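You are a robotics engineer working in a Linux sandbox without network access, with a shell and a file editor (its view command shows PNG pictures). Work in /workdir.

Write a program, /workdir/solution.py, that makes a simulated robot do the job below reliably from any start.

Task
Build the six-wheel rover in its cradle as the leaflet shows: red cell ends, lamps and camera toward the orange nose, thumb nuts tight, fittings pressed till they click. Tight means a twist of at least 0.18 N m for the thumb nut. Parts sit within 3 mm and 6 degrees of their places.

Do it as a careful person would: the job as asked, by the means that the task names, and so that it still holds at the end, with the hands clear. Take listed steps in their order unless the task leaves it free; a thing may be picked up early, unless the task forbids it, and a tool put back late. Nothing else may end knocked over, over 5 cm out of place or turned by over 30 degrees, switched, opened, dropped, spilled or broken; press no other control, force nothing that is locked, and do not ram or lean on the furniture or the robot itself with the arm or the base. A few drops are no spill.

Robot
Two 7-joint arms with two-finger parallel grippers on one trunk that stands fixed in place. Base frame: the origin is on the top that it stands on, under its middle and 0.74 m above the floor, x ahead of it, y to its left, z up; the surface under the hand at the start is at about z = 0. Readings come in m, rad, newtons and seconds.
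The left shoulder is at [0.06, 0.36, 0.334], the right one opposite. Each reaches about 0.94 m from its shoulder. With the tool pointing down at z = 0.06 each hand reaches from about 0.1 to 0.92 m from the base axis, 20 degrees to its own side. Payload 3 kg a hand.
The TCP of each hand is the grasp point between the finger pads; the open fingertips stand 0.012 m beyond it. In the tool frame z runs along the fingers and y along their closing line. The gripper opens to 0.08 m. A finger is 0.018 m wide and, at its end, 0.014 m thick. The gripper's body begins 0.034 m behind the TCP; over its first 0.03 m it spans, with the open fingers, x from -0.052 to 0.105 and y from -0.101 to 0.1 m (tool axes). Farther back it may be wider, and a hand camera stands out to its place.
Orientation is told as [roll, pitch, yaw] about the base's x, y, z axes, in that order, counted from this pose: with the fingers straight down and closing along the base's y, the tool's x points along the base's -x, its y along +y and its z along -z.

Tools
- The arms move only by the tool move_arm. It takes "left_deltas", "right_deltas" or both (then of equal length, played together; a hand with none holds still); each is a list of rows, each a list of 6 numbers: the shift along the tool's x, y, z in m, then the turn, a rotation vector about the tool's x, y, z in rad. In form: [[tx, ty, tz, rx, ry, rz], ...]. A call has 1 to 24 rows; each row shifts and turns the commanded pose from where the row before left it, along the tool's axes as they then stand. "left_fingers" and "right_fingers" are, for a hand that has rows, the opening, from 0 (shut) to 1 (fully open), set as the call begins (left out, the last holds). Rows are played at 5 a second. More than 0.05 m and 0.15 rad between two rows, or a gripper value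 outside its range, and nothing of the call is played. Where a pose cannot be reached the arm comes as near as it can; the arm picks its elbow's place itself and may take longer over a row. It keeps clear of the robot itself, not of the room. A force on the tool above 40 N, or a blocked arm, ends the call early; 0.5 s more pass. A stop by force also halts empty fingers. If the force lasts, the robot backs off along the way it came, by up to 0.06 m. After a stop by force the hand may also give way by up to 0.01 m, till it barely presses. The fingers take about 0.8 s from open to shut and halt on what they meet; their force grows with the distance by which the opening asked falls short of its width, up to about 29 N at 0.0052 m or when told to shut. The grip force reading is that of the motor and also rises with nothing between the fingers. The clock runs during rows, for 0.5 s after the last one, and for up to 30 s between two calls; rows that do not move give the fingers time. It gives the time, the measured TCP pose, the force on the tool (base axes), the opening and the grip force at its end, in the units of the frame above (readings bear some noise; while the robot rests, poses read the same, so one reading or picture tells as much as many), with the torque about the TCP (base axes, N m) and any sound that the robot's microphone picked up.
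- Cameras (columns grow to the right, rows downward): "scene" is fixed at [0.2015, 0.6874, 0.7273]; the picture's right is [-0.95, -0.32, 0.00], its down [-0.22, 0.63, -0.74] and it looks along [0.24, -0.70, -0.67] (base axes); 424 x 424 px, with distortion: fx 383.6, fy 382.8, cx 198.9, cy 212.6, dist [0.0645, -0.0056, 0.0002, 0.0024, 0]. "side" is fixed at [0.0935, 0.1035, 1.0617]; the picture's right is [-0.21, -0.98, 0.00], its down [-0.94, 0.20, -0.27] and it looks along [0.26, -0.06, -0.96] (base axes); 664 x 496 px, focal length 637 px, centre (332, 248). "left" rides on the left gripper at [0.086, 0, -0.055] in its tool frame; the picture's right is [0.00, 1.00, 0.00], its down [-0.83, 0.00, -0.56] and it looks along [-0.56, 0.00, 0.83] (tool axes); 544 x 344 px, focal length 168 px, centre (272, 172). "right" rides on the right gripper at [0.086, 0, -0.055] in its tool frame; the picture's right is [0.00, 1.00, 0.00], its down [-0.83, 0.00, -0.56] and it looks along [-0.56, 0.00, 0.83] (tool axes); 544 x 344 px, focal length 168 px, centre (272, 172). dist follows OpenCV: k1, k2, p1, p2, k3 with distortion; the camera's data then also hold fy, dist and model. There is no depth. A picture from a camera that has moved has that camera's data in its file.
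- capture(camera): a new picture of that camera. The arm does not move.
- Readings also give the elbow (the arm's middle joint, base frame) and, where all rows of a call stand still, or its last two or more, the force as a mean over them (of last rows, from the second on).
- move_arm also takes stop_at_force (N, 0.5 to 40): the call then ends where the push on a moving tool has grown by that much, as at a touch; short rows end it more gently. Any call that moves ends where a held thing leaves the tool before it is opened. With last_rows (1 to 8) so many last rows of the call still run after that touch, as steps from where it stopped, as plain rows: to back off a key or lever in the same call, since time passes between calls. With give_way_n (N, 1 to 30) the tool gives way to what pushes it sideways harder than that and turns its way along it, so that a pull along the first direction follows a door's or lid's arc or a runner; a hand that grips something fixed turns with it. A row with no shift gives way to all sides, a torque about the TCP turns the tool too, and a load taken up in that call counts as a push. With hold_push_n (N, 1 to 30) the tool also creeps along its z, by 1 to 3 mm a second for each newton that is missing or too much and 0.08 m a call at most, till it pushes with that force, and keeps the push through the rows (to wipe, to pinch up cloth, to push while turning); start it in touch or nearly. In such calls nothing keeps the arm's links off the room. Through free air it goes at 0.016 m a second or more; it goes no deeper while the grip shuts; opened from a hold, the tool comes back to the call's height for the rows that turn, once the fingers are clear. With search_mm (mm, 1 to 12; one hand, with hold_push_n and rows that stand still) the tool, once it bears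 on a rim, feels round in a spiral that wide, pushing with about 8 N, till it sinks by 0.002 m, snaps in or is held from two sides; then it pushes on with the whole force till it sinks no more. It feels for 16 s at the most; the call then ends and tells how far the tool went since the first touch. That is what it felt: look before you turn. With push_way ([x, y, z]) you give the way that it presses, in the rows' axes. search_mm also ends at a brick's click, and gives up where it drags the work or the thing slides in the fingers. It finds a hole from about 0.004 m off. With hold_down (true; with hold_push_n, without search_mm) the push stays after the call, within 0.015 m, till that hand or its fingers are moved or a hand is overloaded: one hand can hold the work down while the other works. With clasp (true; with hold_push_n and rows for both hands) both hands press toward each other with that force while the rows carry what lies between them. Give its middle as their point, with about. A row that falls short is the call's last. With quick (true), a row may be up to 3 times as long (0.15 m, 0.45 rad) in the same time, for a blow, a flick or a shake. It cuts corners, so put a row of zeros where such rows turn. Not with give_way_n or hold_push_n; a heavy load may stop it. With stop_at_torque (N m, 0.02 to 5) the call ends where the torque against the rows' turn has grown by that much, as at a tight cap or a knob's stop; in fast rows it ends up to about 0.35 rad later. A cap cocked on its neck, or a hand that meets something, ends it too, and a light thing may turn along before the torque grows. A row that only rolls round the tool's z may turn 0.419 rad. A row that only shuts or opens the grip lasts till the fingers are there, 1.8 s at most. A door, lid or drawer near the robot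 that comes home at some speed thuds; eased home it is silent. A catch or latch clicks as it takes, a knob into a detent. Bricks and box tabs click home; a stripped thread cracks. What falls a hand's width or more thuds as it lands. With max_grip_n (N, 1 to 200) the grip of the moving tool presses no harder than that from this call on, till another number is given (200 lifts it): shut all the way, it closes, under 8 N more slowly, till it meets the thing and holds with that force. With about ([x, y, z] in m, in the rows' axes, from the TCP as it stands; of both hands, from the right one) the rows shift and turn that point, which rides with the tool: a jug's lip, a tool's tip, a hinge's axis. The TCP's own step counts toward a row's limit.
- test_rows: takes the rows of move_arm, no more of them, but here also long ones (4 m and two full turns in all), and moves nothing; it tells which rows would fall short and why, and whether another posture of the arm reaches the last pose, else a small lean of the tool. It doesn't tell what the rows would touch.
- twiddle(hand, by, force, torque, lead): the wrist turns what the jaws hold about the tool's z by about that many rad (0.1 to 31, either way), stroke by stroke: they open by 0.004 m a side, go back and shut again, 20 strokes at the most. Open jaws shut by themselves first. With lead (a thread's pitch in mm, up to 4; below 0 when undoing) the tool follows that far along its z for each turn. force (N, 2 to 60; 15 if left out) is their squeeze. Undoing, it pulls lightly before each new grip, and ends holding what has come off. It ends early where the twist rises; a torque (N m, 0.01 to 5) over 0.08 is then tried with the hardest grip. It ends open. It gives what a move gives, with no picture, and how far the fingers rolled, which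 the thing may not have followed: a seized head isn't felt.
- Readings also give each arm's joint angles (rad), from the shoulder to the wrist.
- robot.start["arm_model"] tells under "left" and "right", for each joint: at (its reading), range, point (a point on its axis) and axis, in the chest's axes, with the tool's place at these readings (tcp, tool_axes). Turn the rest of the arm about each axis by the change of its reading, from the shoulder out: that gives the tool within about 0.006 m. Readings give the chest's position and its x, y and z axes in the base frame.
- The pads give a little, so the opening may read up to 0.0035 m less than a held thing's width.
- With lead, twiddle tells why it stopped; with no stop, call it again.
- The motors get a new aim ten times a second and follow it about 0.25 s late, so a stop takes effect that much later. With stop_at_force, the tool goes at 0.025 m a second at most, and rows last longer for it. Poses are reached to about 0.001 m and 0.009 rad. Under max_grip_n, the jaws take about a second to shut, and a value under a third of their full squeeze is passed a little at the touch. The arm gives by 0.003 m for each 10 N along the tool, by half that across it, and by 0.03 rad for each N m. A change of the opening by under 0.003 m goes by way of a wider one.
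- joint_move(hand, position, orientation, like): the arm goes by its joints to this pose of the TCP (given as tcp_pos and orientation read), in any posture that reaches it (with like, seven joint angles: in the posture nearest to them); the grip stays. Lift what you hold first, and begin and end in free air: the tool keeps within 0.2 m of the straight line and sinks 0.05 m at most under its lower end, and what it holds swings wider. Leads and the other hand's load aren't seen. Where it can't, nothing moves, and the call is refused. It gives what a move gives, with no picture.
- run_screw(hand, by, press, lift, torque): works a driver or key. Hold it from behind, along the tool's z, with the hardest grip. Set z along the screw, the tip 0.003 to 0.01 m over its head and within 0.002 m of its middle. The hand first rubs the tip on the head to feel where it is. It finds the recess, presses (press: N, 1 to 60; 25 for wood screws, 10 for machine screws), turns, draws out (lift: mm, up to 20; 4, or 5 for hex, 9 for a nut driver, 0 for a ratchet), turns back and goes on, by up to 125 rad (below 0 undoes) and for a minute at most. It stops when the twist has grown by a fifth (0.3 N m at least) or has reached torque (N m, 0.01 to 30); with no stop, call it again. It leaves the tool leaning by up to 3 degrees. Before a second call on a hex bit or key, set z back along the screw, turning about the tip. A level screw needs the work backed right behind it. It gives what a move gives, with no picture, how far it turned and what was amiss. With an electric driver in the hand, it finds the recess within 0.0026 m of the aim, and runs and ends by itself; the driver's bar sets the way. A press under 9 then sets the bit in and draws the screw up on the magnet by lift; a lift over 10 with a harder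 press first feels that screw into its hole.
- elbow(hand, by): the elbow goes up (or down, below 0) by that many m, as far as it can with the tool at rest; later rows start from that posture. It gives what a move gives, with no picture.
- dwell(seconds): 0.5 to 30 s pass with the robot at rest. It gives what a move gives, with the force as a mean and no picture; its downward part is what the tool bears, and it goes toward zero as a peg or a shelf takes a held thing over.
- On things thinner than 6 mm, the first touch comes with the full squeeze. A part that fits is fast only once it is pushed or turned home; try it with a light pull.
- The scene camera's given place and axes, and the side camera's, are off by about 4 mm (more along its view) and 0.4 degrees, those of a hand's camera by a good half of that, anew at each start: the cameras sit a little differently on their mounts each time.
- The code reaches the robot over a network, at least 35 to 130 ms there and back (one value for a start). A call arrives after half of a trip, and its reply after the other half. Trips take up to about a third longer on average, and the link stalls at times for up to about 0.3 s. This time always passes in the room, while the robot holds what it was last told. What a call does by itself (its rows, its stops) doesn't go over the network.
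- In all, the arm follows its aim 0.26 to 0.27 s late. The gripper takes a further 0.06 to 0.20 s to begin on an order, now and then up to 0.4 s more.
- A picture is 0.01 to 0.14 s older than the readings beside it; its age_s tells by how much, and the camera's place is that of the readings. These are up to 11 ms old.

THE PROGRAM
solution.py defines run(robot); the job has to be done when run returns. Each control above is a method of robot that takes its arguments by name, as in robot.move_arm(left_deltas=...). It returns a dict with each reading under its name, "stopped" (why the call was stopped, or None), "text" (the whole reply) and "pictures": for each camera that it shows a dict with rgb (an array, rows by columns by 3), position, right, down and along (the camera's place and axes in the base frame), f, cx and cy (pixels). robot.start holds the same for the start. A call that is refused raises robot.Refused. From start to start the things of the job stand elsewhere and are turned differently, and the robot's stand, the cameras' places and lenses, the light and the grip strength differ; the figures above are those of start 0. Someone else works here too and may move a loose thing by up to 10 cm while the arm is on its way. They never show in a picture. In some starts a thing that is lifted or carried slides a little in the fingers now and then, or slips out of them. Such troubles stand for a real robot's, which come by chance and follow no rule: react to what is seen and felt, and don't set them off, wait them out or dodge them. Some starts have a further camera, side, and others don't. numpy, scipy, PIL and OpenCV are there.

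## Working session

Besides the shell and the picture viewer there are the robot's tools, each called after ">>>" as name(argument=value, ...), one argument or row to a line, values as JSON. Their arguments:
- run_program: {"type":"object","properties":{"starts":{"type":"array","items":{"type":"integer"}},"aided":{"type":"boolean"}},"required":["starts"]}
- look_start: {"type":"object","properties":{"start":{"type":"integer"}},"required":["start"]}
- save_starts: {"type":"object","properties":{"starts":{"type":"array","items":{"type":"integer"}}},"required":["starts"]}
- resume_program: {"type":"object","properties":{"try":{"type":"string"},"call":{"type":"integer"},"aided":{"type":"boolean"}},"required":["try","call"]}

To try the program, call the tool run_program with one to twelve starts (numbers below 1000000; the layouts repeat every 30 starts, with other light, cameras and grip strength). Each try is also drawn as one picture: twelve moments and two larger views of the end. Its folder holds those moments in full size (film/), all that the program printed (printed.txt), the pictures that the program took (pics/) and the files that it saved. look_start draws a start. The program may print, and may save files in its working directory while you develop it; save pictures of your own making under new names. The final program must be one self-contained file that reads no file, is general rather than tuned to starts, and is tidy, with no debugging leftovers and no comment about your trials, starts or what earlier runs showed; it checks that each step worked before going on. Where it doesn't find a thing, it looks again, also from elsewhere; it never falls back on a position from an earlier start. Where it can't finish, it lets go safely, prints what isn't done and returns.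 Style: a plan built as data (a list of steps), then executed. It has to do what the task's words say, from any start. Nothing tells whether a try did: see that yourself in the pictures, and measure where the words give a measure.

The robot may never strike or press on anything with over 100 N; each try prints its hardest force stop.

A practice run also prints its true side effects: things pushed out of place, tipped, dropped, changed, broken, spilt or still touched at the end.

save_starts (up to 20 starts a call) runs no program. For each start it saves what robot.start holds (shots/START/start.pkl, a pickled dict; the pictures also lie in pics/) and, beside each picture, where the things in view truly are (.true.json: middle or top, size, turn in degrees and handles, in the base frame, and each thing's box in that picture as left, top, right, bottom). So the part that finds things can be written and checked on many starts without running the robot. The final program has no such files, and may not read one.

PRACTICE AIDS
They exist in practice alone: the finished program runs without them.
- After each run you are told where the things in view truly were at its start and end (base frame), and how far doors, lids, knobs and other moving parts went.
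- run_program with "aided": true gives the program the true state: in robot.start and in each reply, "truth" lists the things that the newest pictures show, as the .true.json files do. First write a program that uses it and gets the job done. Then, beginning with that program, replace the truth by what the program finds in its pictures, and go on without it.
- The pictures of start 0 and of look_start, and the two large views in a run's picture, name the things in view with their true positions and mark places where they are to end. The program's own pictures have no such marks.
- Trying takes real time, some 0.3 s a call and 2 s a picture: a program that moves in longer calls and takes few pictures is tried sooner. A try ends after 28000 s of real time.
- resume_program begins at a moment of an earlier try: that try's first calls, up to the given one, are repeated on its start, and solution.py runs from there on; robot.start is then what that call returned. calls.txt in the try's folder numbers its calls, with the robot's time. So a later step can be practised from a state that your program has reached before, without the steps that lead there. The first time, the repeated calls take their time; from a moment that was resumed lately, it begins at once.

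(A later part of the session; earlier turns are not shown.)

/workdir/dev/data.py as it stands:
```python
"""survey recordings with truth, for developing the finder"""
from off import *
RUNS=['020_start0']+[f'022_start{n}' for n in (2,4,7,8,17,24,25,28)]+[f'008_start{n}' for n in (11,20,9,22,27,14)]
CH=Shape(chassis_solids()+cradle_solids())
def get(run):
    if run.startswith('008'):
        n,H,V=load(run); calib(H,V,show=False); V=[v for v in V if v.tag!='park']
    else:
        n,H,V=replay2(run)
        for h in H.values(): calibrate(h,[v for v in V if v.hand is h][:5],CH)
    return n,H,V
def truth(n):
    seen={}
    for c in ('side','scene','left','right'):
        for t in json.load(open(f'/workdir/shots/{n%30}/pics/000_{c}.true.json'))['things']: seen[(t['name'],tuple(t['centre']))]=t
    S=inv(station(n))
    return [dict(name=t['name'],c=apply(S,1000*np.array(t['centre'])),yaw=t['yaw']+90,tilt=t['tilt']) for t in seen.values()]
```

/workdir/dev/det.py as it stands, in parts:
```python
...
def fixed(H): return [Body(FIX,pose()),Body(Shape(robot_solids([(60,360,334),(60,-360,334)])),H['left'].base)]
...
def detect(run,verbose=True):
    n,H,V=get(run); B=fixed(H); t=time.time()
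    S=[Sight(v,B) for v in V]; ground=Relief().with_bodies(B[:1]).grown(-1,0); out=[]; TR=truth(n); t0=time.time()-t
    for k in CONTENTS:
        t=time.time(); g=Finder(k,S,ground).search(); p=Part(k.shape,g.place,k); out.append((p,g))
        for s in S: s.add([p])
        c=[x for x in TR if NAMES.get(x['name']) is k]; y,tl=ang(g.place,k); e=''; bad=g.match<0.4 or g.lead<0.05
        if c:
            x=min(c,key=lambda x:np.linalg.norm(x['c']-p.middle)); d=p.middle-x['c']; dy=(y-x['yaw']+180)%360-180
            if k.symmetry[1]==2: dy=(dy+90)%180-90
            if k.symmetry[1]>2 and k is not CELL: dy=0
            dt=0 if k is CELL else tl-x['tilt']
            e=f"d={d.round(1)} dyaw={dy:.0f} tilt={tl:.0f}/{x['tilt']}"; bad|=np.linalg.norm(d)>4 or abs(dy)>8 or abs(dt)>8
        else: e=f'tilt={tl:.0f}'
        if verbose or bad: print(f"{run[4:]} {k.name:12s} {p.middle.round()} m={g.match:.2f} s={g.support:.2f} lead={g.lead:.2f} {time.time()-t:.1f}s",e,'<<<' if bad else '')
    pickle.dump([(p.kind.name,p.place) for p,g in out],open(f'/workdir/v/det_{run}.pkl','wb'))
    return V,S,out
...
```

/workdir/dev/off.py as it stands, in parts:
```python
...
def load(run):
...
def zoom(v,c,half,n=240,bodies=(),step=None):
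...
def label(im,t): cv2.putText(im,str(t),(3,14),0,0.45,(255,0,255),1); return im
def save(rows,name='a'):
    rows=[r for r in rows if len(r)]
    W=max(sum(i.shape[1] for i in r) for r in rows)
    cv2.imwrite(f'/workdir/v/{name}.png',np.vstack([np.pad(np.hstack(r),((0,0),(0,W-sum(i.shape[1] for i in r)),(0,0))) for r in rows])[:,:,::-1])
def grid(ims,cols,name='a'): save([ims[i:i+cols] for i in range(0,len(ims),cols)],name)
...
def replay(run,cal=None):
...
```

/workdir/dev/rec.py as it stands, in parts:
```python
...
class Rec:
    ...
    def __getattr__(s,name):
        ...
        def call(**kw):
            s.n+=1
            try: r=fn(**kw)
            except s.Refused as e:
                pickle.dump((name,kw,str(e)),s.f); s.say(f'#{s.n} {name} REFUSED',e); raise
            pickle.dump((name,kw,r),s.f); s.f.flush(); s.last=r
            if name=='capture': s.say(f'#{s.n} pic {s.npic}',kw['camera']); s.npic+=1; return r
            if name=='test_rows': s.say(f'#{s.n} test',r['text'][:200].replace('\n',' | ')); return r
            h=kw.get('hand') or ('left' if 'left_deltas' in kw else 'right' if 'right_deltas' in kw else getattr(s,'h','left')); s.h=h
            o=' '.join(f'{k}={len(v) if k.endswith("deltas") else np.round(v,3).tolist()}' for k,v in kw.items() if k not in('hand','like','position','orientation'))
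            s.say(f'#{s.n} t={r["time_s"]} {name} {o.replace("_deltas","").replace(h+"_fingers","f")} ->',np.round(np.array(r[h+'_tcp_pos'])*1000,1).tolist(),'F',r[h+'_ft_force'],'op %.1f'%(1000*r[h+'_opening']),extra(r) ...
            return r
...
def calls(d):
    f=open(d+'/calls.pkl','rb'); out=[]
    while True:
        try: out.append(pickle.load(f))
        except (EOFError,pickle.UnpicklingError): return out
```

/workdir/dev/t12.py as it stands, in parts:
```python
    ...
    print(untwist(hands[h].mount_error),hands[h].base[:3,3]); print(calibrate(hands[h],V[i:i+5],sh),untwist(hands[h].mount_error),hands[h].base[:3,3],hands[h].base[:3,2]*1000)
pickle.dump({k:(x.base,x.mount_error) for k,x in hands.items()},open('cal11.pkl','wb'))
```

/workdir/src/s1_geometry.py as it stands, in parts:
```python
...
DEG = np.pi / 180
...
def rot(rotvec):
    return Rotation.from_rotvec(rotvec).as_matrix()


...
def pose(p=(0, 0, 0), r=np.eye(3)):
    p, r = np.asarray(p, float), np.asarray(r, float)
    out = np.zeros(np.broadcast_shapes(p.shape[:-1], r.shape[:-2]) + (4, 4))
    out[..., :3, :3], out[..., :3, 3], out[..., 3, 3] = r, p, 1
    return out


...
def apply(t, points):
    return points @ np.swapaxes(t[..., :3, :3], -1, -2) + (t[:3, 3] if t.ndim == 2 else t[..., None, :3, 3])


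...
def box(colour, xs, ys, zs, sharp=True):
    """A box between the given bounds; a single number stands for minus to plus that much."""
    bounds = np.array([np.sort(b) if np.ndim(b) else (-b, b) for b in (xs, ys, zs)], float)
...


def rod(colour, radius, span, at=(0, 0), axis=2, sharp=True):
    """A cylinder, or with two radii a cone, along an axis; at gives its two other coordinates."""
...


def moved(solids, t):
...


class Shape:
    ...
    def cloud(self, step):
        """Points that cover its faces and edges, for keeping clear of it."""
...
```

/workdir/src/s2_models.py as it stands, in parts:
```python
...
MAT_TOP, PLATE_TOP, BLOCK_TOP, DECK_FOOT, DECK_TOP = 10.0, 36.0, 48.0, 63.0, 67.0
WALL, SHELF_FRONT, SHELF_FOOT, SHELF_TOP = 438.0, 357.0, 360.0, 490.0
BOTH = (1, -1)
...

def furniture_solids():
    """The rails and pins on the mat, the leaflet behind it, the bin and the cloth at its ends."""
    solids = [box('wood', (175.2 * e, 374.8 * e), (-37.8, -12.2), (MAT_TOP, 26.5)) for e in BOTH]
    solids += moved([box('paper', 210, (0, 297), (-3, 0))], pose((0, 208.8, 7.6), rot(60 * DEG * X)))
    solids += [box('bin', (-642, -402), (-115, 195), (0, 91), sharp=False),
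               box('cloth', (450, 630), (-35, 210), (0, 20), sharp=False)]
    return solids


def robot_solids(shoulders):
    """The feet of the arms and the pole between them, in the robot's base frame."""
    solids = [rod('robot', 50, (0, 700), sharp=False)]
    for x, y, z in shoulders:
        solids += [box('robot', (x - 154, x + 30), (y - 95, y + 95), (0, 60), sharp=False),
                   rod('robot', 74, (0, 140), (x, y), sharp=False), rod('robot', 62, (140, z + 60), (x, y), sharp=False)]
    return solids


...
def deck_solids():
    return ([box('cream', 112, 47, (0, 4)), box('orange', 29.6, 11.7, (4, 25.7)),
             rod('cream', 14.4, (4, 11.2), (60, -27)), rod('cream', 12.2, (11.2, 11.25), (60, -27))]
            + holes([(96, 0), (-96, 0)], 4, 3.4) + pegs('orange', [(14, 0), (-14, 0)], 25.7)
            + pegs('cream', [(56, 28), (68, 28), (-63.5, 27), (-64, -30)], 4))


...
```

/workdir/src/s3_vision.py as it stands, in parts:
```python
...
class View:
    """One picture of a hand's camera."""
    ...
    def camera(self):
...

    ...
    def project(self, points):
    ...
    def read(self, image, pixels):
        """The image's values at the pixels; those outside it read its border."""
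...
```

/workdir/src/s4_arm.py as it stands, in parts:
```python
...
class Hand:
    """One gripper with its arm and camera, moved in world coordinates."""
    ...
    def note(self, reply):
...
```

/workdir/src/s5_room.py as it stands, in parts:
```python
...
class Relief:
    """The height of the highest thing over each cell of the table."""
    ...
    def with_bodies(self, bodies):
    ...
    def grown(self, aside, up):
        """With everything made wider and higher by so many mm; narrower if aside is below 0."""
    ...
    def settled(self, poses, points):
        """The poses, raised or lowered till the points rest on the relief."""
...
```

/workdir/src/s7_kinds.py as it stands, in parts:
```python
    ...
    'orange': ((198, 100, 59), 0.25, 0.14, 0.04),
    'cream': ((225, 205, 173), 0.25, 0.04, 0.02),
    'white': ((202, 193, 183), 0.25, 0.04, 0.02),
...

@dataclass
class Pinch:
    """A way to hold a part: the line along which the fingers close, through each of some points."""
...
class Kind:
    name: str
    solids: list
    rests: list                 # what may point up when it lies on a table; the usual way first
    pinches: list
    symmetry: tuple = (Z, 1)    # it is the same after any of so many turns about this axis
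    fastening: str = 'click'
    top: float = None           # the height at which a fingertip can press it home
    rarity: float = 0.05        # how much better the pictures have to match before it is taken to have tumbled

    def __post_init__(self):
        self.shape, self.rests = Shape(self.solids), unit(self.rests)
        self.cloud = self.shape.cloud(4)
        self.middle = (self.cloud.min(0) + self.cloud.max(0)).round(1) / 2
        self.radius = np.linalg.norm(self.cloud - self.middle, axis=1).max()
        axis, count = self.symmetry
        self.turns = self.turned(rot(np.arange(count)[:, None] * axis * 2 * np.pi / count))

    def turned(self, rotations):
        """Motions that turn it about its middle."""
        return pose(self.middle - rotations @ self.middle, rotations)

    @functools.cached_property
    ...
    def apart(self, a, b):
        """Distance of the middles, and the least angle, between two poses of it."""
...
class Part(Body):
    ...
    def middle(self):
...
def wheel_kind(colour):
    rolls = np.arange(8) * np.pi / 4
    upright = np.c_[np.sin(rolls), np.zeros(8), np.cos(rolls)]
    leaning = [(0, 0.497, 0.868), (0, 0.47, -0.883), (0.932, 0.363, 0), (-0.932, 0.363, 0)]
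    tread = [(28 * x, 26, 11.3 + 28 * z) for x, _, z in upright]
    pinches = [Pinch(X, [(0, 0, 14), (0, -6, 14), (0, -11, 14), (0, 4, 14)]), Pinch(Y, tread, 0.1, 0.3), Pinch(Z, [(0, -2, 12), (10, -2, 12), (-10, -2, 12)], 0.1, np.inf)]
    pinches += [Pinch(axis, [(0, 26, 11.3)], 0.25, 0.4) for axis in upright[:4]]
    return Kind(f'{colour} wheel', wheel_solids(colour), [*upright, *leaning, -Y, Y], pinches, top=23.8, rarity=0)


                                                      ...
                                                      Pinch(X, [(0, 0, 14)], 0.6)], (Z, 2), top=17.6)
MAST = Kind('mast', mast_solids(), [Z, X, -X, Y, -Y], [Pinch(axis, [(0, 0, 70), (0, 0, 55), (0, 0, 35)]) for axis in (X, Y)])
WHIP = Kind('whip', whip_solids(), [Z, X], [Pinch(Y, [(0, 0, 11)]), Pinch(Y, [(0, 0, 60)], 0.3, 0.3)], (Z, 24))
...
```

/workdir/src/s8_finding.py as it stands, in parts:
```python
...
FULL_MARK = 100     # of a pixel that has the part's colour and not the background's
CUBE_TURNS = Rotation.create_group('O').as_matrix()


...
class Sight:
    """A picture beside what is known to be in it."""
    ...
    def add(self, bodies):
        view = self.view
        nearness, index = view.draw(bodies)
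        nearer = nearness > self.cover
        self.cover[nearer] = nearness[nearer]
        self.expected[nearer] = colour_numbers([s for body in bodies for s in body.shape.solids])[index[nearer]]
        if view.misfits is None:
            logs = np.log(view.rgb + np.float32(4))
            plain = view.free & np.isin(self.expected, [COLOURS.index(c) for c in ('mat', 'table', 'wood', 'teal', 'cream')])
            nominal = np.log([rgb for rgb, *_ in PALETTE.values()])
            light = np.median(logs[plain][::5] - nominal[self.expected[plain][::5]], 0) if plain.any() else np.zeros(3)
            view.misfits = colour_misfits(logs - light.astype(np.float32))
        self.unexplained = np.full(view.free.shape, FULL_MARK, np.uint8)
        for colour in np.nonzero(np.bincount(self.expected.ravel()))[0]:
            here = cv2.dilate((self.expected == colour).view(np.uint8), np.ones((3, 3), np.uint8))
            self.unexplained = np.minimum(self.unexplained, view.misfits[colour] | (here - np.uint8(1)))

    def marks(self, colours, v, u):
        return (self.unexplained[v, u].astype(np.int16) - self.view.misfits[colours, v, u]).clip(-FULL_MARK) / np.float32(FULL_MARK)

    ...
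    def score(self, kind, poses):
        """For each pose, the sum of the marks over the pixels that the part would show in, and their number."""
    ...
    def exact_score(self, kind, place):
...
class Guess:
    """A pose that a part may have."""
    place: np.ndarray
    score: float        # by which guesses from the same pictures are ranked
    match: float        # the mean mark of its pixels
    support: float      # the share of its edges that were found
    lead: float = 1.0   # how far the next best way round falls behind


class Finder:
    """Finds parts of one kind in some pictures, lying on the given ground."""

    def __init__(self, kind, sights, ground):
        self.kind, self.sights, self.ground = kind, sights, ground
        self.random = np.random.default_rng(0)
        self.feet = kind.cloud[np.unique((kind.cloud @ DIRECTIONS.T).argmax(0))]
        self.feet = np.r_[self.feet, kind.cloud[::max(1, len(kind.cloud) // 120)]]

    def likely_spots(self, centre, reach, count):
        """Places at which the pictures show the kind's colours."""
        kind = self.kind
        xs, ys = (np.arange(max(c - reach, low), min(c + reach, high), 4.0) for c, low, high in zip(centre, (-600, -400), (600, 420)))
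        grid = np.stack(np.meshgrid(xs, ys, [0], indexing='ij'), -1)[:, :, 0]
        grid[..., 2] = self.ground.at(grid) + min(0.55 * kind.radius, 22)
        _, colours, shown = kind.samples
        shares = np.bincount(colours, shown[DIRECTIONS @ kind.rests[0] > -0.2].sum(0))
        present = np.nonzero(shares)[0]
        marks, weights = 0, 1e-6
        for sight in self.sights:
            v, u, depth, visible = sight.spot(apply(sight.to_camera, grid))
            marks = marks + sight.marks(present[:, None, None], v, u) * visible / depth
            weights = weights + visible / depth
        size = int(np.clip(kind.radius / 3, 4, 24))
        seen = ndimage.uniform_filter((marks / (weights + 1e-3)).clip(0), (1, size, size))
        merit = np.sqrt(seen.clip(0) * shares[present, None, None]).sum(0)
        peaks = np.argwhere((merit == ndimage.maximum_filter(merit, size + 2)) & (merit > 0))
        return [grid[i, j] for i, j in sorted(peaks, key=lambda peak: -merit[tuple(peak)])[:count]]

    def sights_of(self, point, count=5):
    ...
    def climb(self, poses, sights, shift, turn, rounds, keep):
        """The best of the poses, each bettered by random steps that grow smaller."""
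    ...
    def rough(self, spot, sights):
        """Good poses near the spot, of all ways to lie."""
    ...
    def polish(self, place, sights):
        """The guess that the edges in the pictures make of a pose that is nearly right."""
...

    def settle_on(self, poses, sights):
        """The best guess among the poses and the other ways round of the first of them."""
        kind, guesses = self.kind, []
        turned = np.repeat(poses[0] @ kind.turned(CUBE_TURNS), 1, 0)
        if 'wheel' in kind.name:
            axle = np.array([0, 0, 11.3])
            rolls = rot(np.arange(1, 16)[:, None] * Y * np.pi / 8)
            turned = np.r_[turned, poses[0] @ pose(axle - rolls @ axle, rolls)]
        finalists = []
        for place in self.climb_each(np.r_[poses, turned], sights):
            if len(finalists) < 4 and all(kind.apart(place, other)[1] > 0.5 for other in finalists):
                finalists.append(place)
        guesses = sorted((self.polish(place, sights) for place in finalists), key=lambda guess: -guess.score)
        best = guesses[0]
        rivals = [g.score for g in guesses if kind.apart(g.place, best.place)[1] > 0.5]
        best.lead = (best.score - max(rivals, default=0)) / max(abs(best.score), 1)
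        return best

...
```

View /workdir/v/a.png

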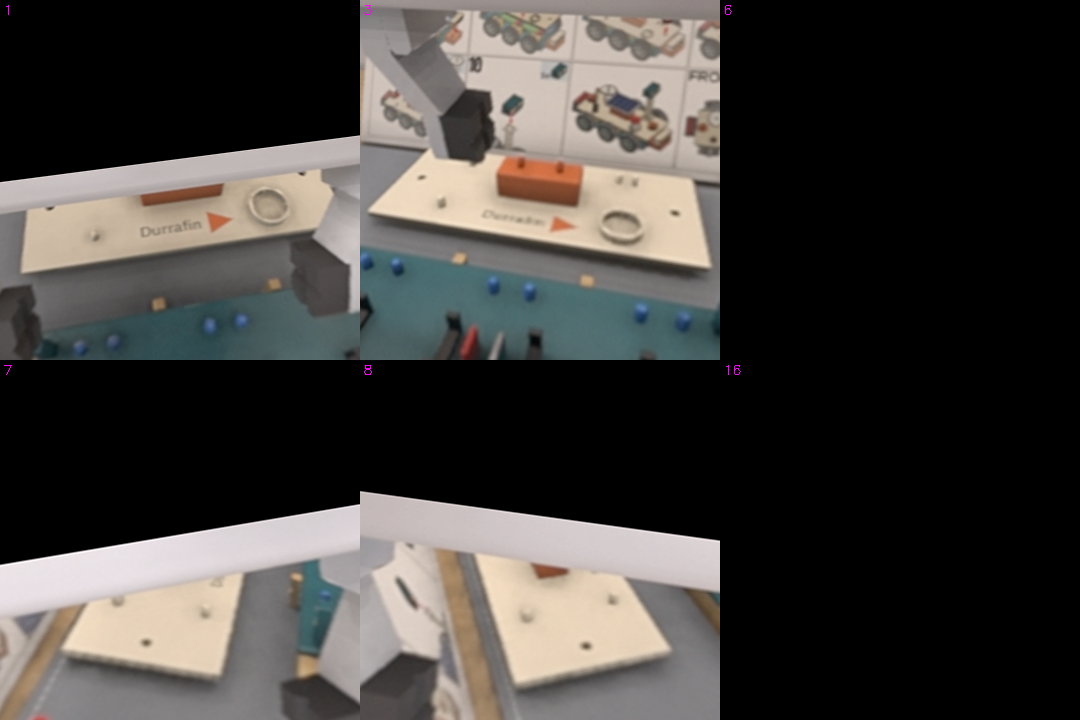

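```bash
cd /workdir/dev; export OMP_NUM_THREADS=1 OPENBLAS_NUM_THREADS=1; ls ../runs | tr '\n' ' '; cat > t25.py <<'E'
from det import *
ims=[]
for run in ('018','019'):
    try: H,V=replay(run)
    except Exception as e: print(run,e); continue
    for v in V:
        uv,z=v.project(np.array([[0,145,14.],[-90,145,14],[90,145,14]]))
        if v.read(v.free,uv).all(): ims.append(label(zoom(v,np.array([0,145,14.]),130,360),f'{run} {v.call}'))
print(len(ims)); grid(ims[-3:],3)
E
python3 t25.py
```

```text
003_start0 004_start22 005_start0 006_start0 007_start0 008_start11 008_start14 008_start20 008_start22 008_start27 008_start9 009_start11 010_start11 011_start11 012_start11 013_start11 014_start11 015_start11 016_start11 017_start11 018_start11 019_start11 020_start0 020_start29 021_start29 022_start10 022_start17 022_start2 022_start24 022_start25 022_start26 022_start28 022_start29 022_start4 022_start5 022_start7 022_start8 018 'left'
019 'right'
0Traceback (most recent call last):
  File "/workdir/dev/t25.py", line 9, in <module>
    print(len(ims)); grid(ims[-3:],3)
                     ~~~~^^^^^^^^^^^^
  File "/workdir/dev/off.py", line 54, in grid
    def grid(ims,cols,name='a'): save([ims[i:i+cols] for i in range(0,len(ims),cols)],name)
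                                 ~~~~^^^^^^^^^^^^^^^^^^^^^^^^^^^^^^^^^^^^^^^^^^^^^^^^^^^^^^
  File "/workdir/dev/off.py", line 52, in save
    W=max(sum(i.shape[1] for i in r) for r in rows)
ValueError: max() iterable argument is empty
```

View /workdir/v/a.png

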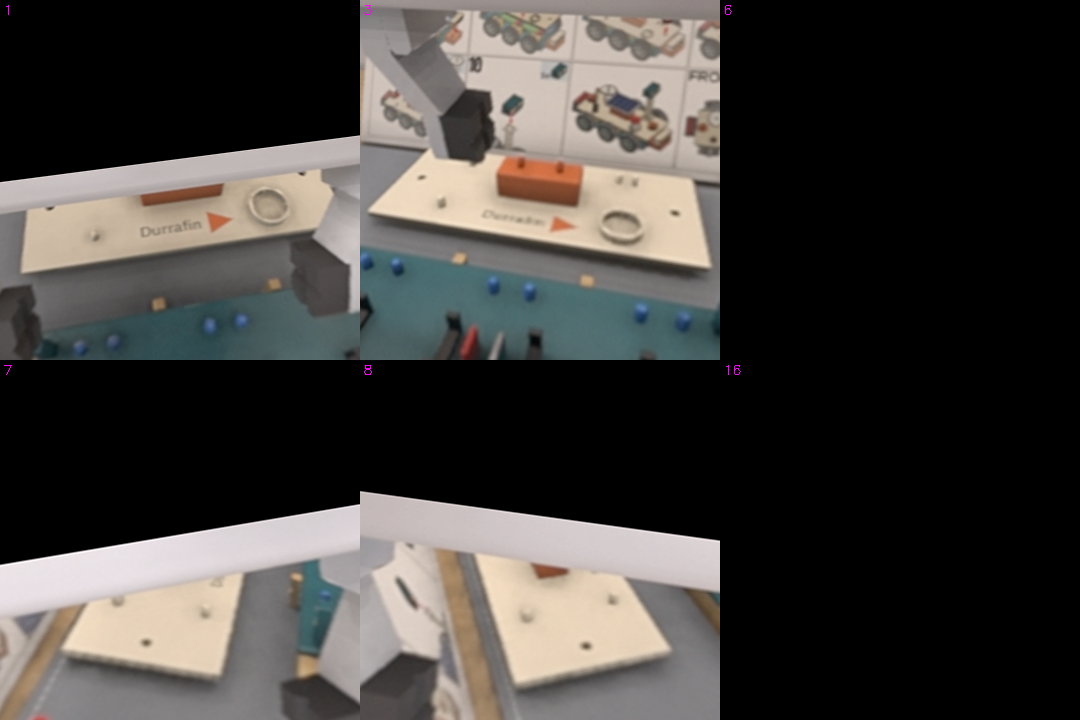

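```bash
cd /workdir/dev; ls ../runs/019_start11 ../runs/019_start11/film ../runs/019_start11/pics | head -60; python3 - <<'E'
import cv2,glob,numpy as np
f=sorted(glob.glob('/workdir/runs/019_start11/film/*'))
im=cv2.imread(f[-1]); print(f[-1],im.shape)
E
```

```text
../runs/019_start11:
calls.pkl
calls.txt
film
film.png
log.txt
pics
printed.txt
solution.py

../runs/019_start11/film:
00_332s.png
01_332s.png
02_351s.png
03_351s.png
04_414s.png
05_414s.png
06_478s.png
07_478s.png
08_518s.png
09_518s.png
10_541s.png
11_541s.png

../runs/019_start11/pics:
309_left.json
309_left.png
312_left.json
312_left.png
314_left.json
314_left.png
321_left.json
321_left.png
324_left.json
324_left.png
/workdir/runs/019_start11/film/11_541s.png (400, 640, 3)
```

```bash
cd /workdir/dev; python3 - <<'E'
import cv2,glob,numpy as np
f=sorted(glob.glob('/workdir/runs/019_start11/pics/*.png'))
ims=[cv2.imread(x) for x in f[:4]]
cv2.imwrite('/workdir/v/a.png',np.vstack([np.hstack(ims[:2]),np.hstack(ims[2:4])]))
E
```

```text
(no output)
```

View /workdir/v/a.png

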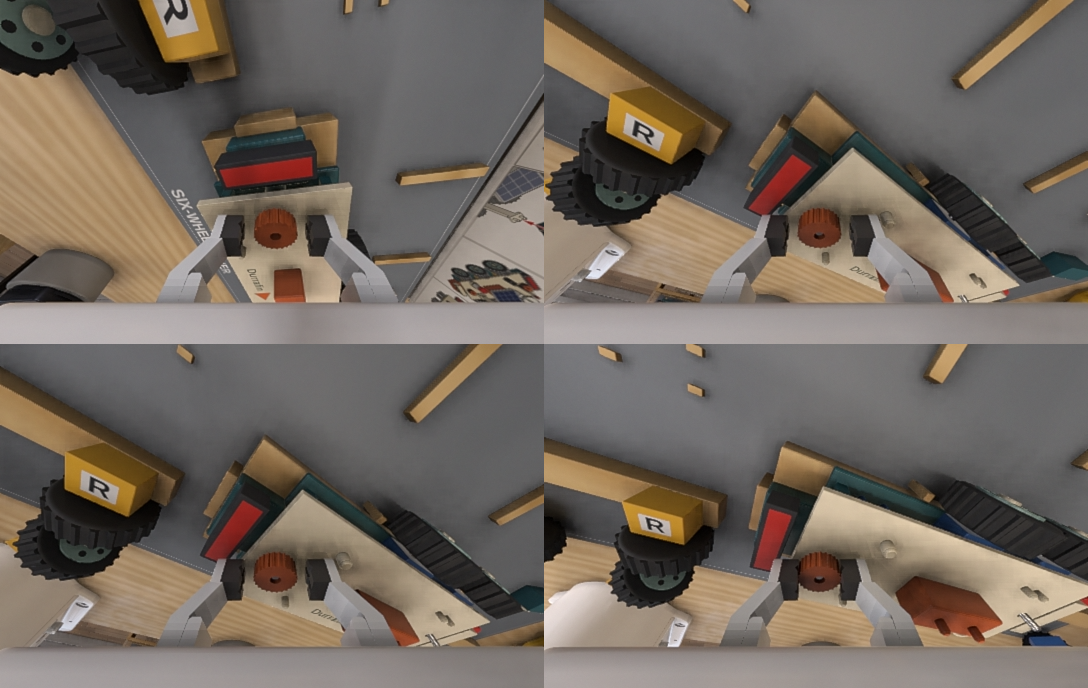

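```bash
cd /workdir/dev; export OMP_NUM_THREADS=1 OPENBLAS_NUM_THREADS=1; cat > t25.py <<'E'
from det import *
from rec import calls
from s4_arm import Hand
d='/workdir/runs/019_start11'; C=calls(d); cal=pickle.load(open('cal11.pkl','rb')); print(cal.keys(),C[0][2].get('pictures',{}).keys())
st=pickle.load(open('/workdir/shots/11/start.pkl','rb'))
class Rb: start=st
h=Hand(Rb,'left'); h.base,h.mount_error=cal['left']; V=[]
for name,kw,r in C[1:]:
    if isinstance(r,str) or name=='test_rows': continue
    if name=='capture': V.append(View(h,r['pictures']['left']))
    else: h.note(r)
def ortho(v,x0,x1,y0,y1,z,s=3):
    g=np.stack(np.meshgrid(np.arange(x0,x1,1/s),np.arange(y1,y0,-1/s),[z]),-1)[:,:,0]
    uv=v.project(g)[0].astype(np.float32); im=cv2.remap(u8(v),uv[...,0],uv[...,1],cv2.INTER_CUBIC)
    for x in range(x0,x1,20): cv2.line(im,(int((x-x0)*s),0),(int((x-x0)*s),8),(255,0,255)); cv2.putText(im,str(x),(int((x-x0)*s),18),0,0.3,(255,0,255))
    for y in range(y0,y1,20): cv2.line(im,(0,int((y1-y)*s)),(8,int((y1-y)*s)),(255,0,255)); cv2.putText(im,str(y),(9,int((y1-y)*s)),0,0.3,(255,0,255))
    return im
n,H,V2=get('022_start4')
save([[ortho(V[0],-120,120,80,210,18,2),ortho(V[1],-120,120,80,210,18,2)],[ortho(V2[7],-380,-140,20,150,16,2),ortho(V2[9],-380,-140,20,150,16,2)]])
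E
python3 t25.py
```

```text
dict_keys(['left', 'right']) dict_keys(['left'])
```

View /workdir/v/a.png

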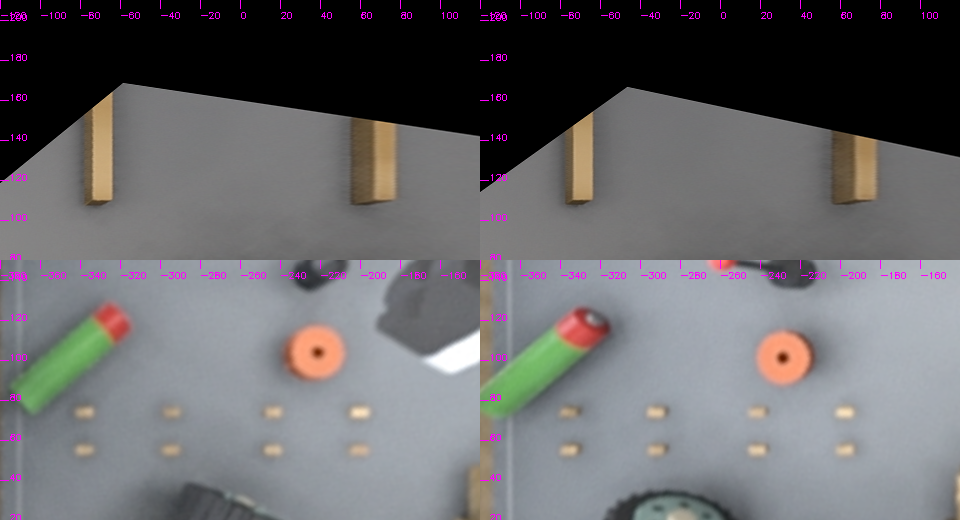

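```bash
cd /workdir/src; export OMP_NUM_THREADS=1 OPENBLAS_NUM_THREADS=1; python3 - <<'E'
import re
s=open('s2_models.py').read()
old=s[s.index("def furniture_solids"):s.index("def robot_solids")]
new='''def furniture_solids():
    """The rails, battens and pins on the mat, the leaflet on its stand behind it, the bin and the cloth at its ends."""
    solids = [box('wood', (175.2 * e, 374.8 * e), (-37.8, -12.2), (MAT_TOP, 26.5)) for e in BOTH]
    solids += [box('wood', (65 * e, 75 * e), (110, 180), (MAT_TOP, 18), sharp=False) for e in BOTH]
    solids += [box('wood', (x - 4, x + 4), (y - 2, y + 2), (MAT_TOP, 15), sharp=False)
               for x in (-337, -293, -242, -198) for y in (54.5, 74)]
    solids += moved([box('paper', 210, (0, 297), (-3, 0))], pose((0, 208.8, 7.6), rot(60 * DEG * X)))
    solids += [box('stand', 205, (215, WALL), (0, 8), sharp=False), box('bin', (-642, -402), (-115, 195), (0, 91), sharp=False),
               box('cloth', (450, 630), (-35, 210), (0, 20), sharp=False)]
    return solids


'''
s=s.replace(old,new)
s=s.replace("""rod('cream', 12.2, (11.2, 11.25), (60, -27))]""","""rod('cream', 12.2, (11.2, 11.25), (60, -27)),
             box('orange', (23, 37), (-35, -25), (4, 4.05), sharp=False)]""")
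open('s2_models.py','w').write(s)
s=open('s8_finding.py').read()
s=s.replace("kind.cloud[::max(1, len(kind.cloud) // 120)]","kind.cloud[::np.clip(len(kind.cloud) // 120, 1, 5)]")
open('s8_finding.py','w').write(s)
s=open('s7_kinds.py').read()
s=s.replace("'cream': ((225, 205, 173)","'cream': ((245, 223, 188)")
open('s7_kinds.py','w').write(s)
E
cd ../dev; python3 det.py v 020_start0; cat t24.py
```

```text
start0 deck         [-603. -169.  112.] m=0.30 s=0.34 lead=0.01 1.1s d=[-593.7 -306.4   75.6] dyaw=11 tilt=107/0 <<<
start0 blue wheel   [195.  49.  38.] m=0.79 s=0.77 lead=0.15 1.3s d=[ 0.2  0.1 -0.6] dyaw=0 tilt=9/9 
start0 blue wheel   [ 119. -132.   28.] m=0.72 s=0.75 lead=0.15 1.3s d=[ 0.6 -0.1 -0.7] dyaw=-0 tilt=9/9 
start0 blue wheel   [  62. -159.   26.] m=0.74 s=0.69 lead=0.04 1.2s d=[-0.2 -1.  -0.5] dyaw=2 tilt=81/82 <<<
start0 yellow wheel [-288.  216.   25.] m=0.44 s=0.79 lead=0.13 1.4s d=[-0.8 -0.2 -0.7] dyaw=0 tilt=31/33 
start0 yellow wheel [-275.  -37.   39.] m=0.64 s=0.66 lead=0.27 1.3s d=[ 0.2 -0.4 -0.3] dyaw=-0 tilt=1/0 
start0 yellow wheel [-115. -124.   28.] m=0.62 s=0.75 lead=0.20 1.2s d=[ 0.2 -0.4 -0.5] dyaw=1 tilt=8/9 
start0 cell         [-318.   38.   19.] m=0.82 s=0.62 lead=0.59 0.9s d=[ 0.3 -0.   0.3] dyaw=0 tilt=4/9 
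start0 cell         [-269. -180.    9.] m=0.66 s=0.71 lead=0.61 0.8s d=[ 1.1 -0.4  0.4] dyaw=0 tilt=10/9 
start0 solar panel  [378. 164.  19.] m=0.70 s=0.76 lead=0.50 0.9s tilt=1 
start0 camera       [334.  27.  22.] m=0.76 s=0.69 lead=0.21 1.0s d=[-2.3 -1.1  0.6] dyaw=-2 tilt=2/0 
start0 thumb nut    [  7. 151.  24.] m=0.87 s=0.38 lead=0.00 0.9s d=[235.7 125.6   6.8] dyaw=0 tilt=118/0 <<<
start0 thumb nut    [-25. 140.  22.] m=0.78 s=0.38 lead=0.09 0.8s d=[204.3 114.9   5.4] dyaw=0 tilt=33/0 <<<
start0 bumper       [-180.  -74.   19.] m=0.67 s=0.86 lead=1.03 0.9s d=[ 0.  -0.1  0.9] dyaw=-0 tilt=1/0 
start0 canister     [399.  67.  17.] m=-0.02 s=0.44 lead=0.04 0.8s d=[106.5 -91.7 -10.5] dyaw=0 tilt=177/0 <<<
start0 dish         [412.  65.  19.] m=0.38 s=0.53 lead=0.72 0.7s tilt=61 <<<
start0 mast         [-603. -227.   47.] m=0.27 s=0.31 lead=0.03 0.6s d=[-782.6 -376.6   -8.2] dyaw=83 tilt=12/0 <<<
start0 lamp bar     [-90. 114.  30.] m=0.97 s=0.15 lead=0.03 1.1s d=[-435.3  220.    11. ] dyaw=-1 tilt=13/0 <<<
start0 whip         [  88. -141.   40.] m=0.20 s=0.38 lead=0.06 0.9s tilt=15 <<<
from data import *
import collections
K={'green cell':(cell_solids(),(0,0,9),0),'blue wheel unit':(wheel_solids('blue'),(0,11.5,11.3),0),'yellow wheel unit':(wheel_solids('yellow'),(0,11.5,11.3),180),
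'headlamp bar':(lamp_solids(),(0,0,9),0),'rear bumper':(bumper_solids(),(0,0,8),0),'thumb nut':(nut_solids(),(0,0,7),0),'sample canister':(canister_solids(),(0,0,16.5),0),
'rover deck':(deck_solids(),(0,0,17.5),0),'rover camera':(camera_solids(),(0,0,11),0),'camera mast':(mast_solids(),(0,0,45),0)}
K={k:(Shape(a),b,c) for k,(a,b,c) in K.items()}
acc=collections.defaultdict(list)
for run in RUNS:
    n,H,V=get(run); h=H['left']
    B=[Body(Shape(ground_solids()+furniture_solids()+chassis_solids()+cradle_solids()),pose()),Body(Shape(robot_solids([(60,360,334),(60,-360,334)])),h.base)]
    for t in truth(n):
        if t['name'] in K and t['tilt']<10:
            sh,off,dy=K[t['name']]; B.append(Body(sh,pose(t['c'],rot(Z*(t['yaw']+dy)*DEG))@pose(-np.array(off,float))))
    col=np.array([s.colour for b in B for s in b.shape.solids]+['none']); mats=[]
    for v in V:
        _,ix=v.draw(B); L=np.log(v.rgb+4); c=col[ix]
        def px(k): return L[(cv2.erode((c==k).astype(np.uint8),np.ones((3,3)))>0)&v.free]
        if len(px('mat'))<2000: continue
        g=np.median(px('mat'),0); mats.append(g)
        for k in set(col):
            p=px(k)
            if len(p)>15: acc[k].append(np.median(p,0)-g)
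    print(run,[np.exp(np.percentile(np.array(mats)[i],[0,100],axis=0)).round().astype(int).tolist() for i in (slice(0,4),slice(-4,None))])
for k,a in acc.items():
    a=np.array(a); m=np.median(a,0); d=a-m; l=d.mean(1)
    print(k,len(a),(np.exp(m)*120).round(),'luma sd %.2f'%(1.48*np.median(abs(l))),'chroma sd',(1.48*np.median(abs(d-l[:,None]),0)).round(3)*100)
```

```bash
cd /workdir/dev; export OMP_NUM_THREADS=1 OPENBLAS_NUM_THREADS=1; cat > t25.py <<'E'
from det import *
n,H,V=get('020_start0'); B=fixed(H)
S=[Sight(v,B) for v in V]; ground=Relief().with_bodies(B[:1]).grown(-1,0)
F=Finder(DECK,S,ground); print([s.round() for s in F.likely_spots((0,0),1000,5)])
P=pose((-9,137,18)); ss=F.sights_of(P[:3,3]); print([S.index(s) for s in ss],[s.score(DECK,P[None]).ravel() for s in ss],[s.exact_score(DECK,P) for s in ss])
print(ground.settled(P[None],F.feet)[0])
pal=np.array([p[0] for p in PALETTE.values()]+[(255,0,255)]).astype(np.uint8)
def lab(s): return pal[s.view.misfits[:-1].argmin(0)]
save([[u8(V[i]),lab(S[i])] for i in (0,19)]+[[cv2.cvtColor(S[i].unexplained*2,cv2.COLOR_GRAY2RGB) for i in (0,19)]])
E
python3 t25.py
```

```text
[array([-60., 132.,  32.]), array([ 48., 128.,  32.]), array([ 48., 132.,  32.]), array([-596., -176.,   22.]), array([-596., -172.,   22.])]
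[12, 2, 4, 14, 13] [array([13445.35, 14654.78], dtype=float32), array([10732.92, 11422.63], dtype=float32), array([10177.47, 10880.88], dtype=float32), array([ 9782.31, 10773.86], dtype=float32), array([4022.93, 5499.96], dtype=float32)] [array([16846.08, 18133.  ]), array([17021.56, 18271.  ]), array([14702.98, 15690.  ]), array([14145.03, 15409.  ]), array([4530.1, 5713. ])]
[[  1.   0.   0.  -9.]
 [  0.   1.   0. 137.]
 [  0.   0.   1.  18.]
 [  0.   0.   0.   1.]]
```

View /workdir/v/a.png

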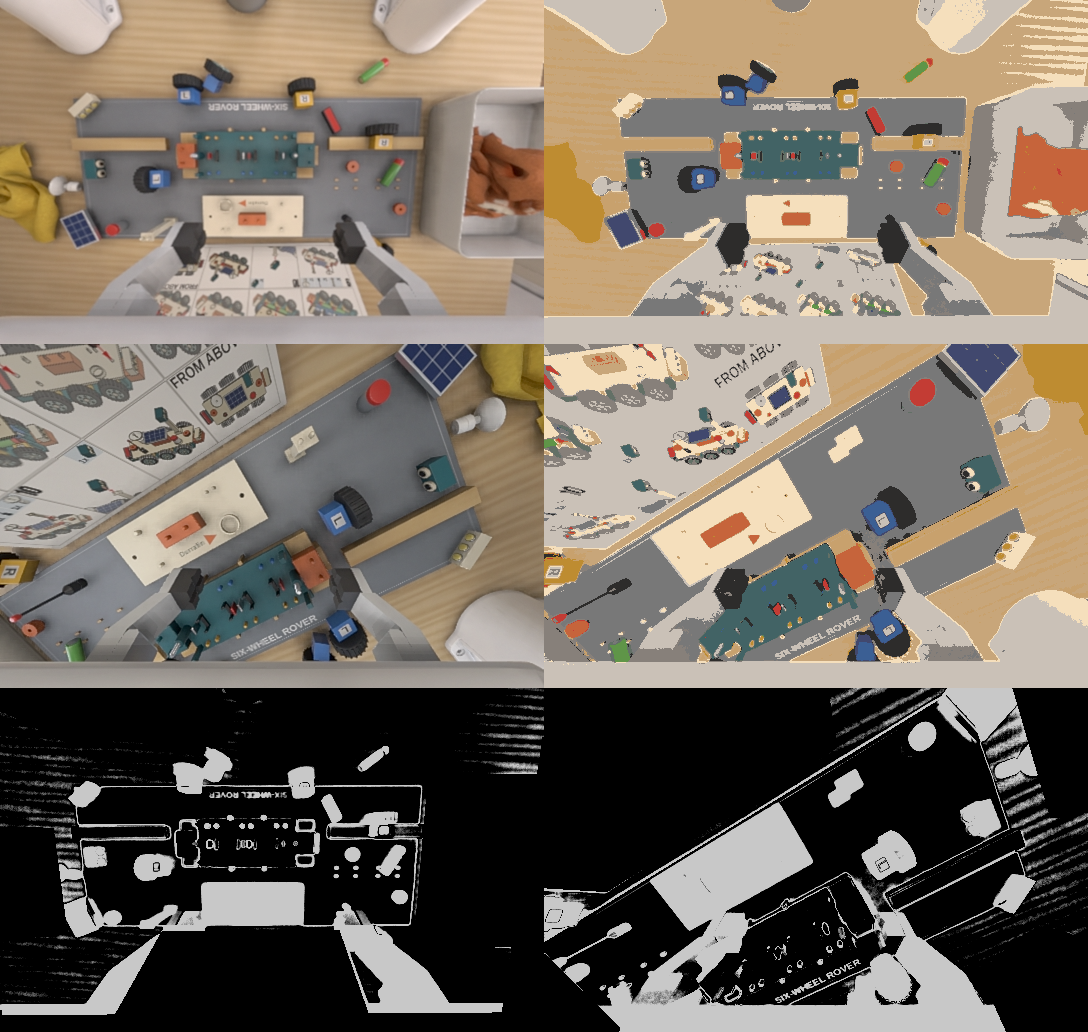

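```bash
cd /workdir/src; export OMP_NUM_THREADS=1 OPENBLAS_NUM_THREADS=1; python3 - <<'E'
s=open('s8_finding.py').read()
old=s[s.index("        self.unexplained = np.full(view.free.shape, FULL_MARK"):s.index("    def marks(self")]
new='''        border = cv2.morphologyEx(self.expected, cv2.MORPH_GRADIENT, np.ones((3, 3), np.uint8)) > 0
        self.unexplained = np.take_along_axis(view.misfits, self.expected[None], 0)[0].clip(0, FULL_MARK) * ~border

'''
s=s.replace(old,new)
old=s[s.index("    def settle_on(self"):]
new='''    def best_way_round(self, poses, sights):
        """The best guess among the poses and the other ways round of the first of them."""
        kind, finalists = self.kind, []
        for place in self.climb(np.r_[poses, poses[0] @ kind.look_alikes], sights, 2.0, 0.1, 5, 28)[0]:
            if len(finalists) < 4 and all(kind.apart(place, other)[1] > 0.5 for other in finalists):
                finalists.append(place)
        guesses = sorted((self.polish(place, sights) for place in finalists), key=lambda guess: -guess.score)
        best = guesses[0]
        rivals = [g.score for g in guesses if kind.apart(g.place, best.place)[1] > 0.5]
        best.lead = (best.score - max(rivals, default=0)) / max(abs(best.score), 1)
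        return best

    def search(self, centre=(0, 0), reach=1000, count=6):
        """The best guess within reach of the centre, or None."""
        tries = []
        for spot in self.likely_spots(centre, reach, count):
            sights = self.sights_of(spot)
            if sights:
                poses, scores = self.rough(spot, sights)
                pixels_per_area = sum((s.view.focal / np.linalg.norm(s.view.camera[:3, 3] - spot)) ** 2 for s in sights)
                tries.append((scores[0] / pixels_per_area, poses, sights))
        best = None
        for _, poses, sights in sorted(tries, key=lambda t: -t[0])[:3]:
            guess = self.best_way_round(poses, sights)
            best = guess if best is None or guess.merit > best.merit else best
            if best.merit > CONVINCING:
                break
        return best
'''
s=s.replace(old,new)
s=s.replace('''    lead: float = 1.0   # how far the next best way round falls behind
''','''    lead: float = 1.0   # how far the next best way round falls behind

    @property
    def merit(self):
        return min(self.match + 0.3, 1) * self.support
''')
s=s.replace("CUBE_TURNS = Rotation.create_group('O').as_matrix()\n","CONVINCING = 0.45   # merit of a guess\n")
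s=s.replace("(-600, -400), (600, 420)","(-540, -360), (540, 400)")
s=s.replace("""        return [grid[i, j] for i, j in sorted(peaks, key=lambda peak: -merit[tuple(peak)])[:count]]
""","""        spots = []
        for i, j in sorted(peaks, key=lambda peak: -merit[tuple(peak)]):
            if len(spots) < count and all(np.linalg.norm(grid[i, j] - spot) > 15 for spot in spots):
                spots.append(grid[i, j])
        return spots
""")
s=s.replace("""        merit = np.sqrt(seen.clip(0) * shares[present, None, None]).sum(0)
""","""        merit = np.sqrt(seen.clip(0) * shares[present, None, None]).sum(0) * (self.ground.at(grid) < 60)
""")
open('s8_finding.py','w').write(s)
s=open('s7_kinds.py').read()
s=s.replace("""    rarity: float = 0.05        # how much better the pictures have to match before it is taken to have tumbled
""","""    rarity: float = 0.05        # how much better the pictures have to match before it is taken to have tumbled
    axle: np.ndarray = None     # a point on the line along y about which most of it is round
""")
s=s.replace("""        self.turns = self.turned(rot(np.arange(count)[:, None] * axis * 2 * np.pi / count))

    def turned(self, rotations):
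        \"\"\"Motions that turn it about its middle.\"\"\"
        return pose(self.middle - rotations @ self.middle, rotations)
""","""        self.turns = turns_about(self.middle, rot(np.arange(count)[:, None] * axis * 2 * np.pi / count))
        self.look_alikes = turns_about(self.middle, Rotation.create_group('O').as_matrix())
        if self.axle is not None:
            self.look_alikes = np.r_[self.look_alikes, turns_about(self.axle, rot(np.arange(1, 16)[:, None] * Y * np.pi / 8))]
""")
s=s.replace("""@dataclass
class Pinch:""","""def turns_about(point, rotations):
    return pose(point - rotations @ point, rotations)


@dataclass
class Pinch:""")
s=s.replace("top=23.8, rarity=0)","top=23.8, rarity=0, axle=11.3 * Z)")
open('s7_kinds.py','w').write(s)
E
cd ../dev; sed -i "s/bad=g.match<0.4 or g.lead<0.05/bad=g.merit<0.45/" det.py; python3 det.py v 020_start0
```

```text
start0 deck         [ -9. 137.  37.] m=0.86 s=0.76 lead=0.00 1.4s d=[-0.3 -0.3  0.6] dyaw=180 tilt=1/0 <<<
start0 blue wheel   [195.  49.  38.] m=0.79 s=0.77 lead=0.14 1.1s d=[ 0.2  0.1 -0.5] dyaw=0 tilt=9/9 
start0 blue wheel   [  62. -159.   25.] m=0.74 s=0.69 lead=0.14 1.2s d=[-0.2 -1.  -0.6] dyaw=2 tilt=81/82 
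start0 blue wheel   [ 119. -132.   28.] m=0.71 s=0.76 lead=0.16 1.2s d=[ 0.6 -0.1 -0.7] dyaw=-0 tilt=9/9 
start0 yellow wheel [-115. -124.   28.] m=0.57 s=0.75 lead=0.20 1.3s d=[ 0.2 -0.4 -0.5] dyaw=1 tilt=8/9 
start0 yellow wheel [-275.  -37.   39.] m=0.59 s=0.67 lead=0.29 1.1s d=[ 0.2 -0.4 -0.3] dyaw=-0 tilt=1/0 
start0 yellow wheel [-288.  216.   25.] m=0.43 s=0.77 lead=0.32 1.1s d=[-0.8 -0.2 -0.6] dyaw=0 tilt=31/33 
start0 cell         [-318.   38.   19.] m=0.81 s=0.71 lead=0.55 0.9s d=[0.2 0.  0.2] dyaw=1 tilt=8/9 
start0 cell         [-269. -180.    9.] m=0.66 s=0.71 lead=0.67 0.9s d=[ 1.1 -0.4  0.4] dyaw=0 tilt=10/9 
start0 solar panel  [378. 164.  19.] m=0.65 s=0.76 lead=0.57 0.9s tilt=1 
start0 camera       [334.  27.  22.] m=0.75 s=0.68 lead=0.22 1.0s d=[-2.3 -1.1  0.6] dyaw=-2 tilt=2/0 
start0 thumb nut    [-229.   25.   18.] m=0.71 s=0.72 lead=0.05 0.7s d=[ 0.2 -0.4  0.6] dyaw=0 tilt=3/0 
start0 thumb nut    [-340.  120.   17.] m=0.69 s=0.62 lead=0.05 0.8s d=[-0.2 -1.2  0.5] dyaw=0 tilt=2/0 
start0 bumper       [-180.  -74.   19.] m=0.67 s=0.86 lead=1.03 1.0s d=[ 0.  -0.1  0.9] dyaw=0 tilt=1/0 
start0 canister     [412.  66.  13.] m=-0.02 s=0.52 lead=0.72 1.1s d=[118.8 -93.3 -14.3] dyaw=0 tilt=91/0 <<<
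start0 dish         [411.  66.  17.] m=0.31 s=0.67 lead=0.92 1.1s tilt=73 <<<
start0 mast         [180. 149.  55.] m=0.79 s=0.76 lead=0.00 1.0s d=[-0.1 -1.   0.4] dyaw=180 tilt=1/0 <<<
start0 lamp bar     [ 344. -106.   20.] m=0.66 s=0.72 lead=0.15 0.9s d=[-1.  -0.   0.8] dyaw=-1 tilt=2/0 
start0 whip         [-222.  144.   49.] m=0.58 s=0.73 lead=1.46 1.0s tilt=0 
```

```bash
cd /workdir/dev; export OMP_NUM_THREADS=1 OPENBLAS_NUM_THREADS=1; sed -i "s/(0, 0, 55), (0, 0, 35)\]) for axis in (X, Y)\])/(0, 0, 55), (0, 0, 35)]) for axis in (X, Y)], (Z, 2))/" ../src/s7_kinds.py; cat > t25.py <<'E'
from det import *
n,H,V=get('020_start0'); B=fixed(H)
def ortho(v,x0,x1,y0,y1,z,s=3,P=pose()):
    g=apply(P,np.stack(np.meshgrid(np.arange(x0,x1,1/s),np.arange(y1,y0,-1/s),[z]),-1)[:,:,0])
    uv=v.project(g)[0].astype(np.float32); im=cv2.remap(u8(v),uv[...,0],uv[...,1],cv2.INTER_CUBIC)
    for x in range(x0,x1,10): cv2.line(im,(int((x-x0)*s),0),(int((x-x0)*s),8),(255,0,255)); cv2.putText(im,str(x),(int((x-x0)*s),18),0,0.3,(255,0,255))
    for y in range(y0,y1,10): cv2.line(im,(0,int((y1-y)*s)),(8,int((y1-y)*s)),(255,0,255)); cv2.putText(im,str(y),(9,int((y1-y)*s)),0,0.3,(255,0,255))
    return im
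c=[t for t in truth(0) if t['name']=='sample canister'][0]['c']; print(c)
save([[ortho(V[12],-110,110,-50,50,4,4,pose((-9,137,18)))],[zoom(V[i],c,35,176) for i in (10,14,17,18,19)]])
E
python3 t25.py
```

```text
[293. 159.  27.]
```

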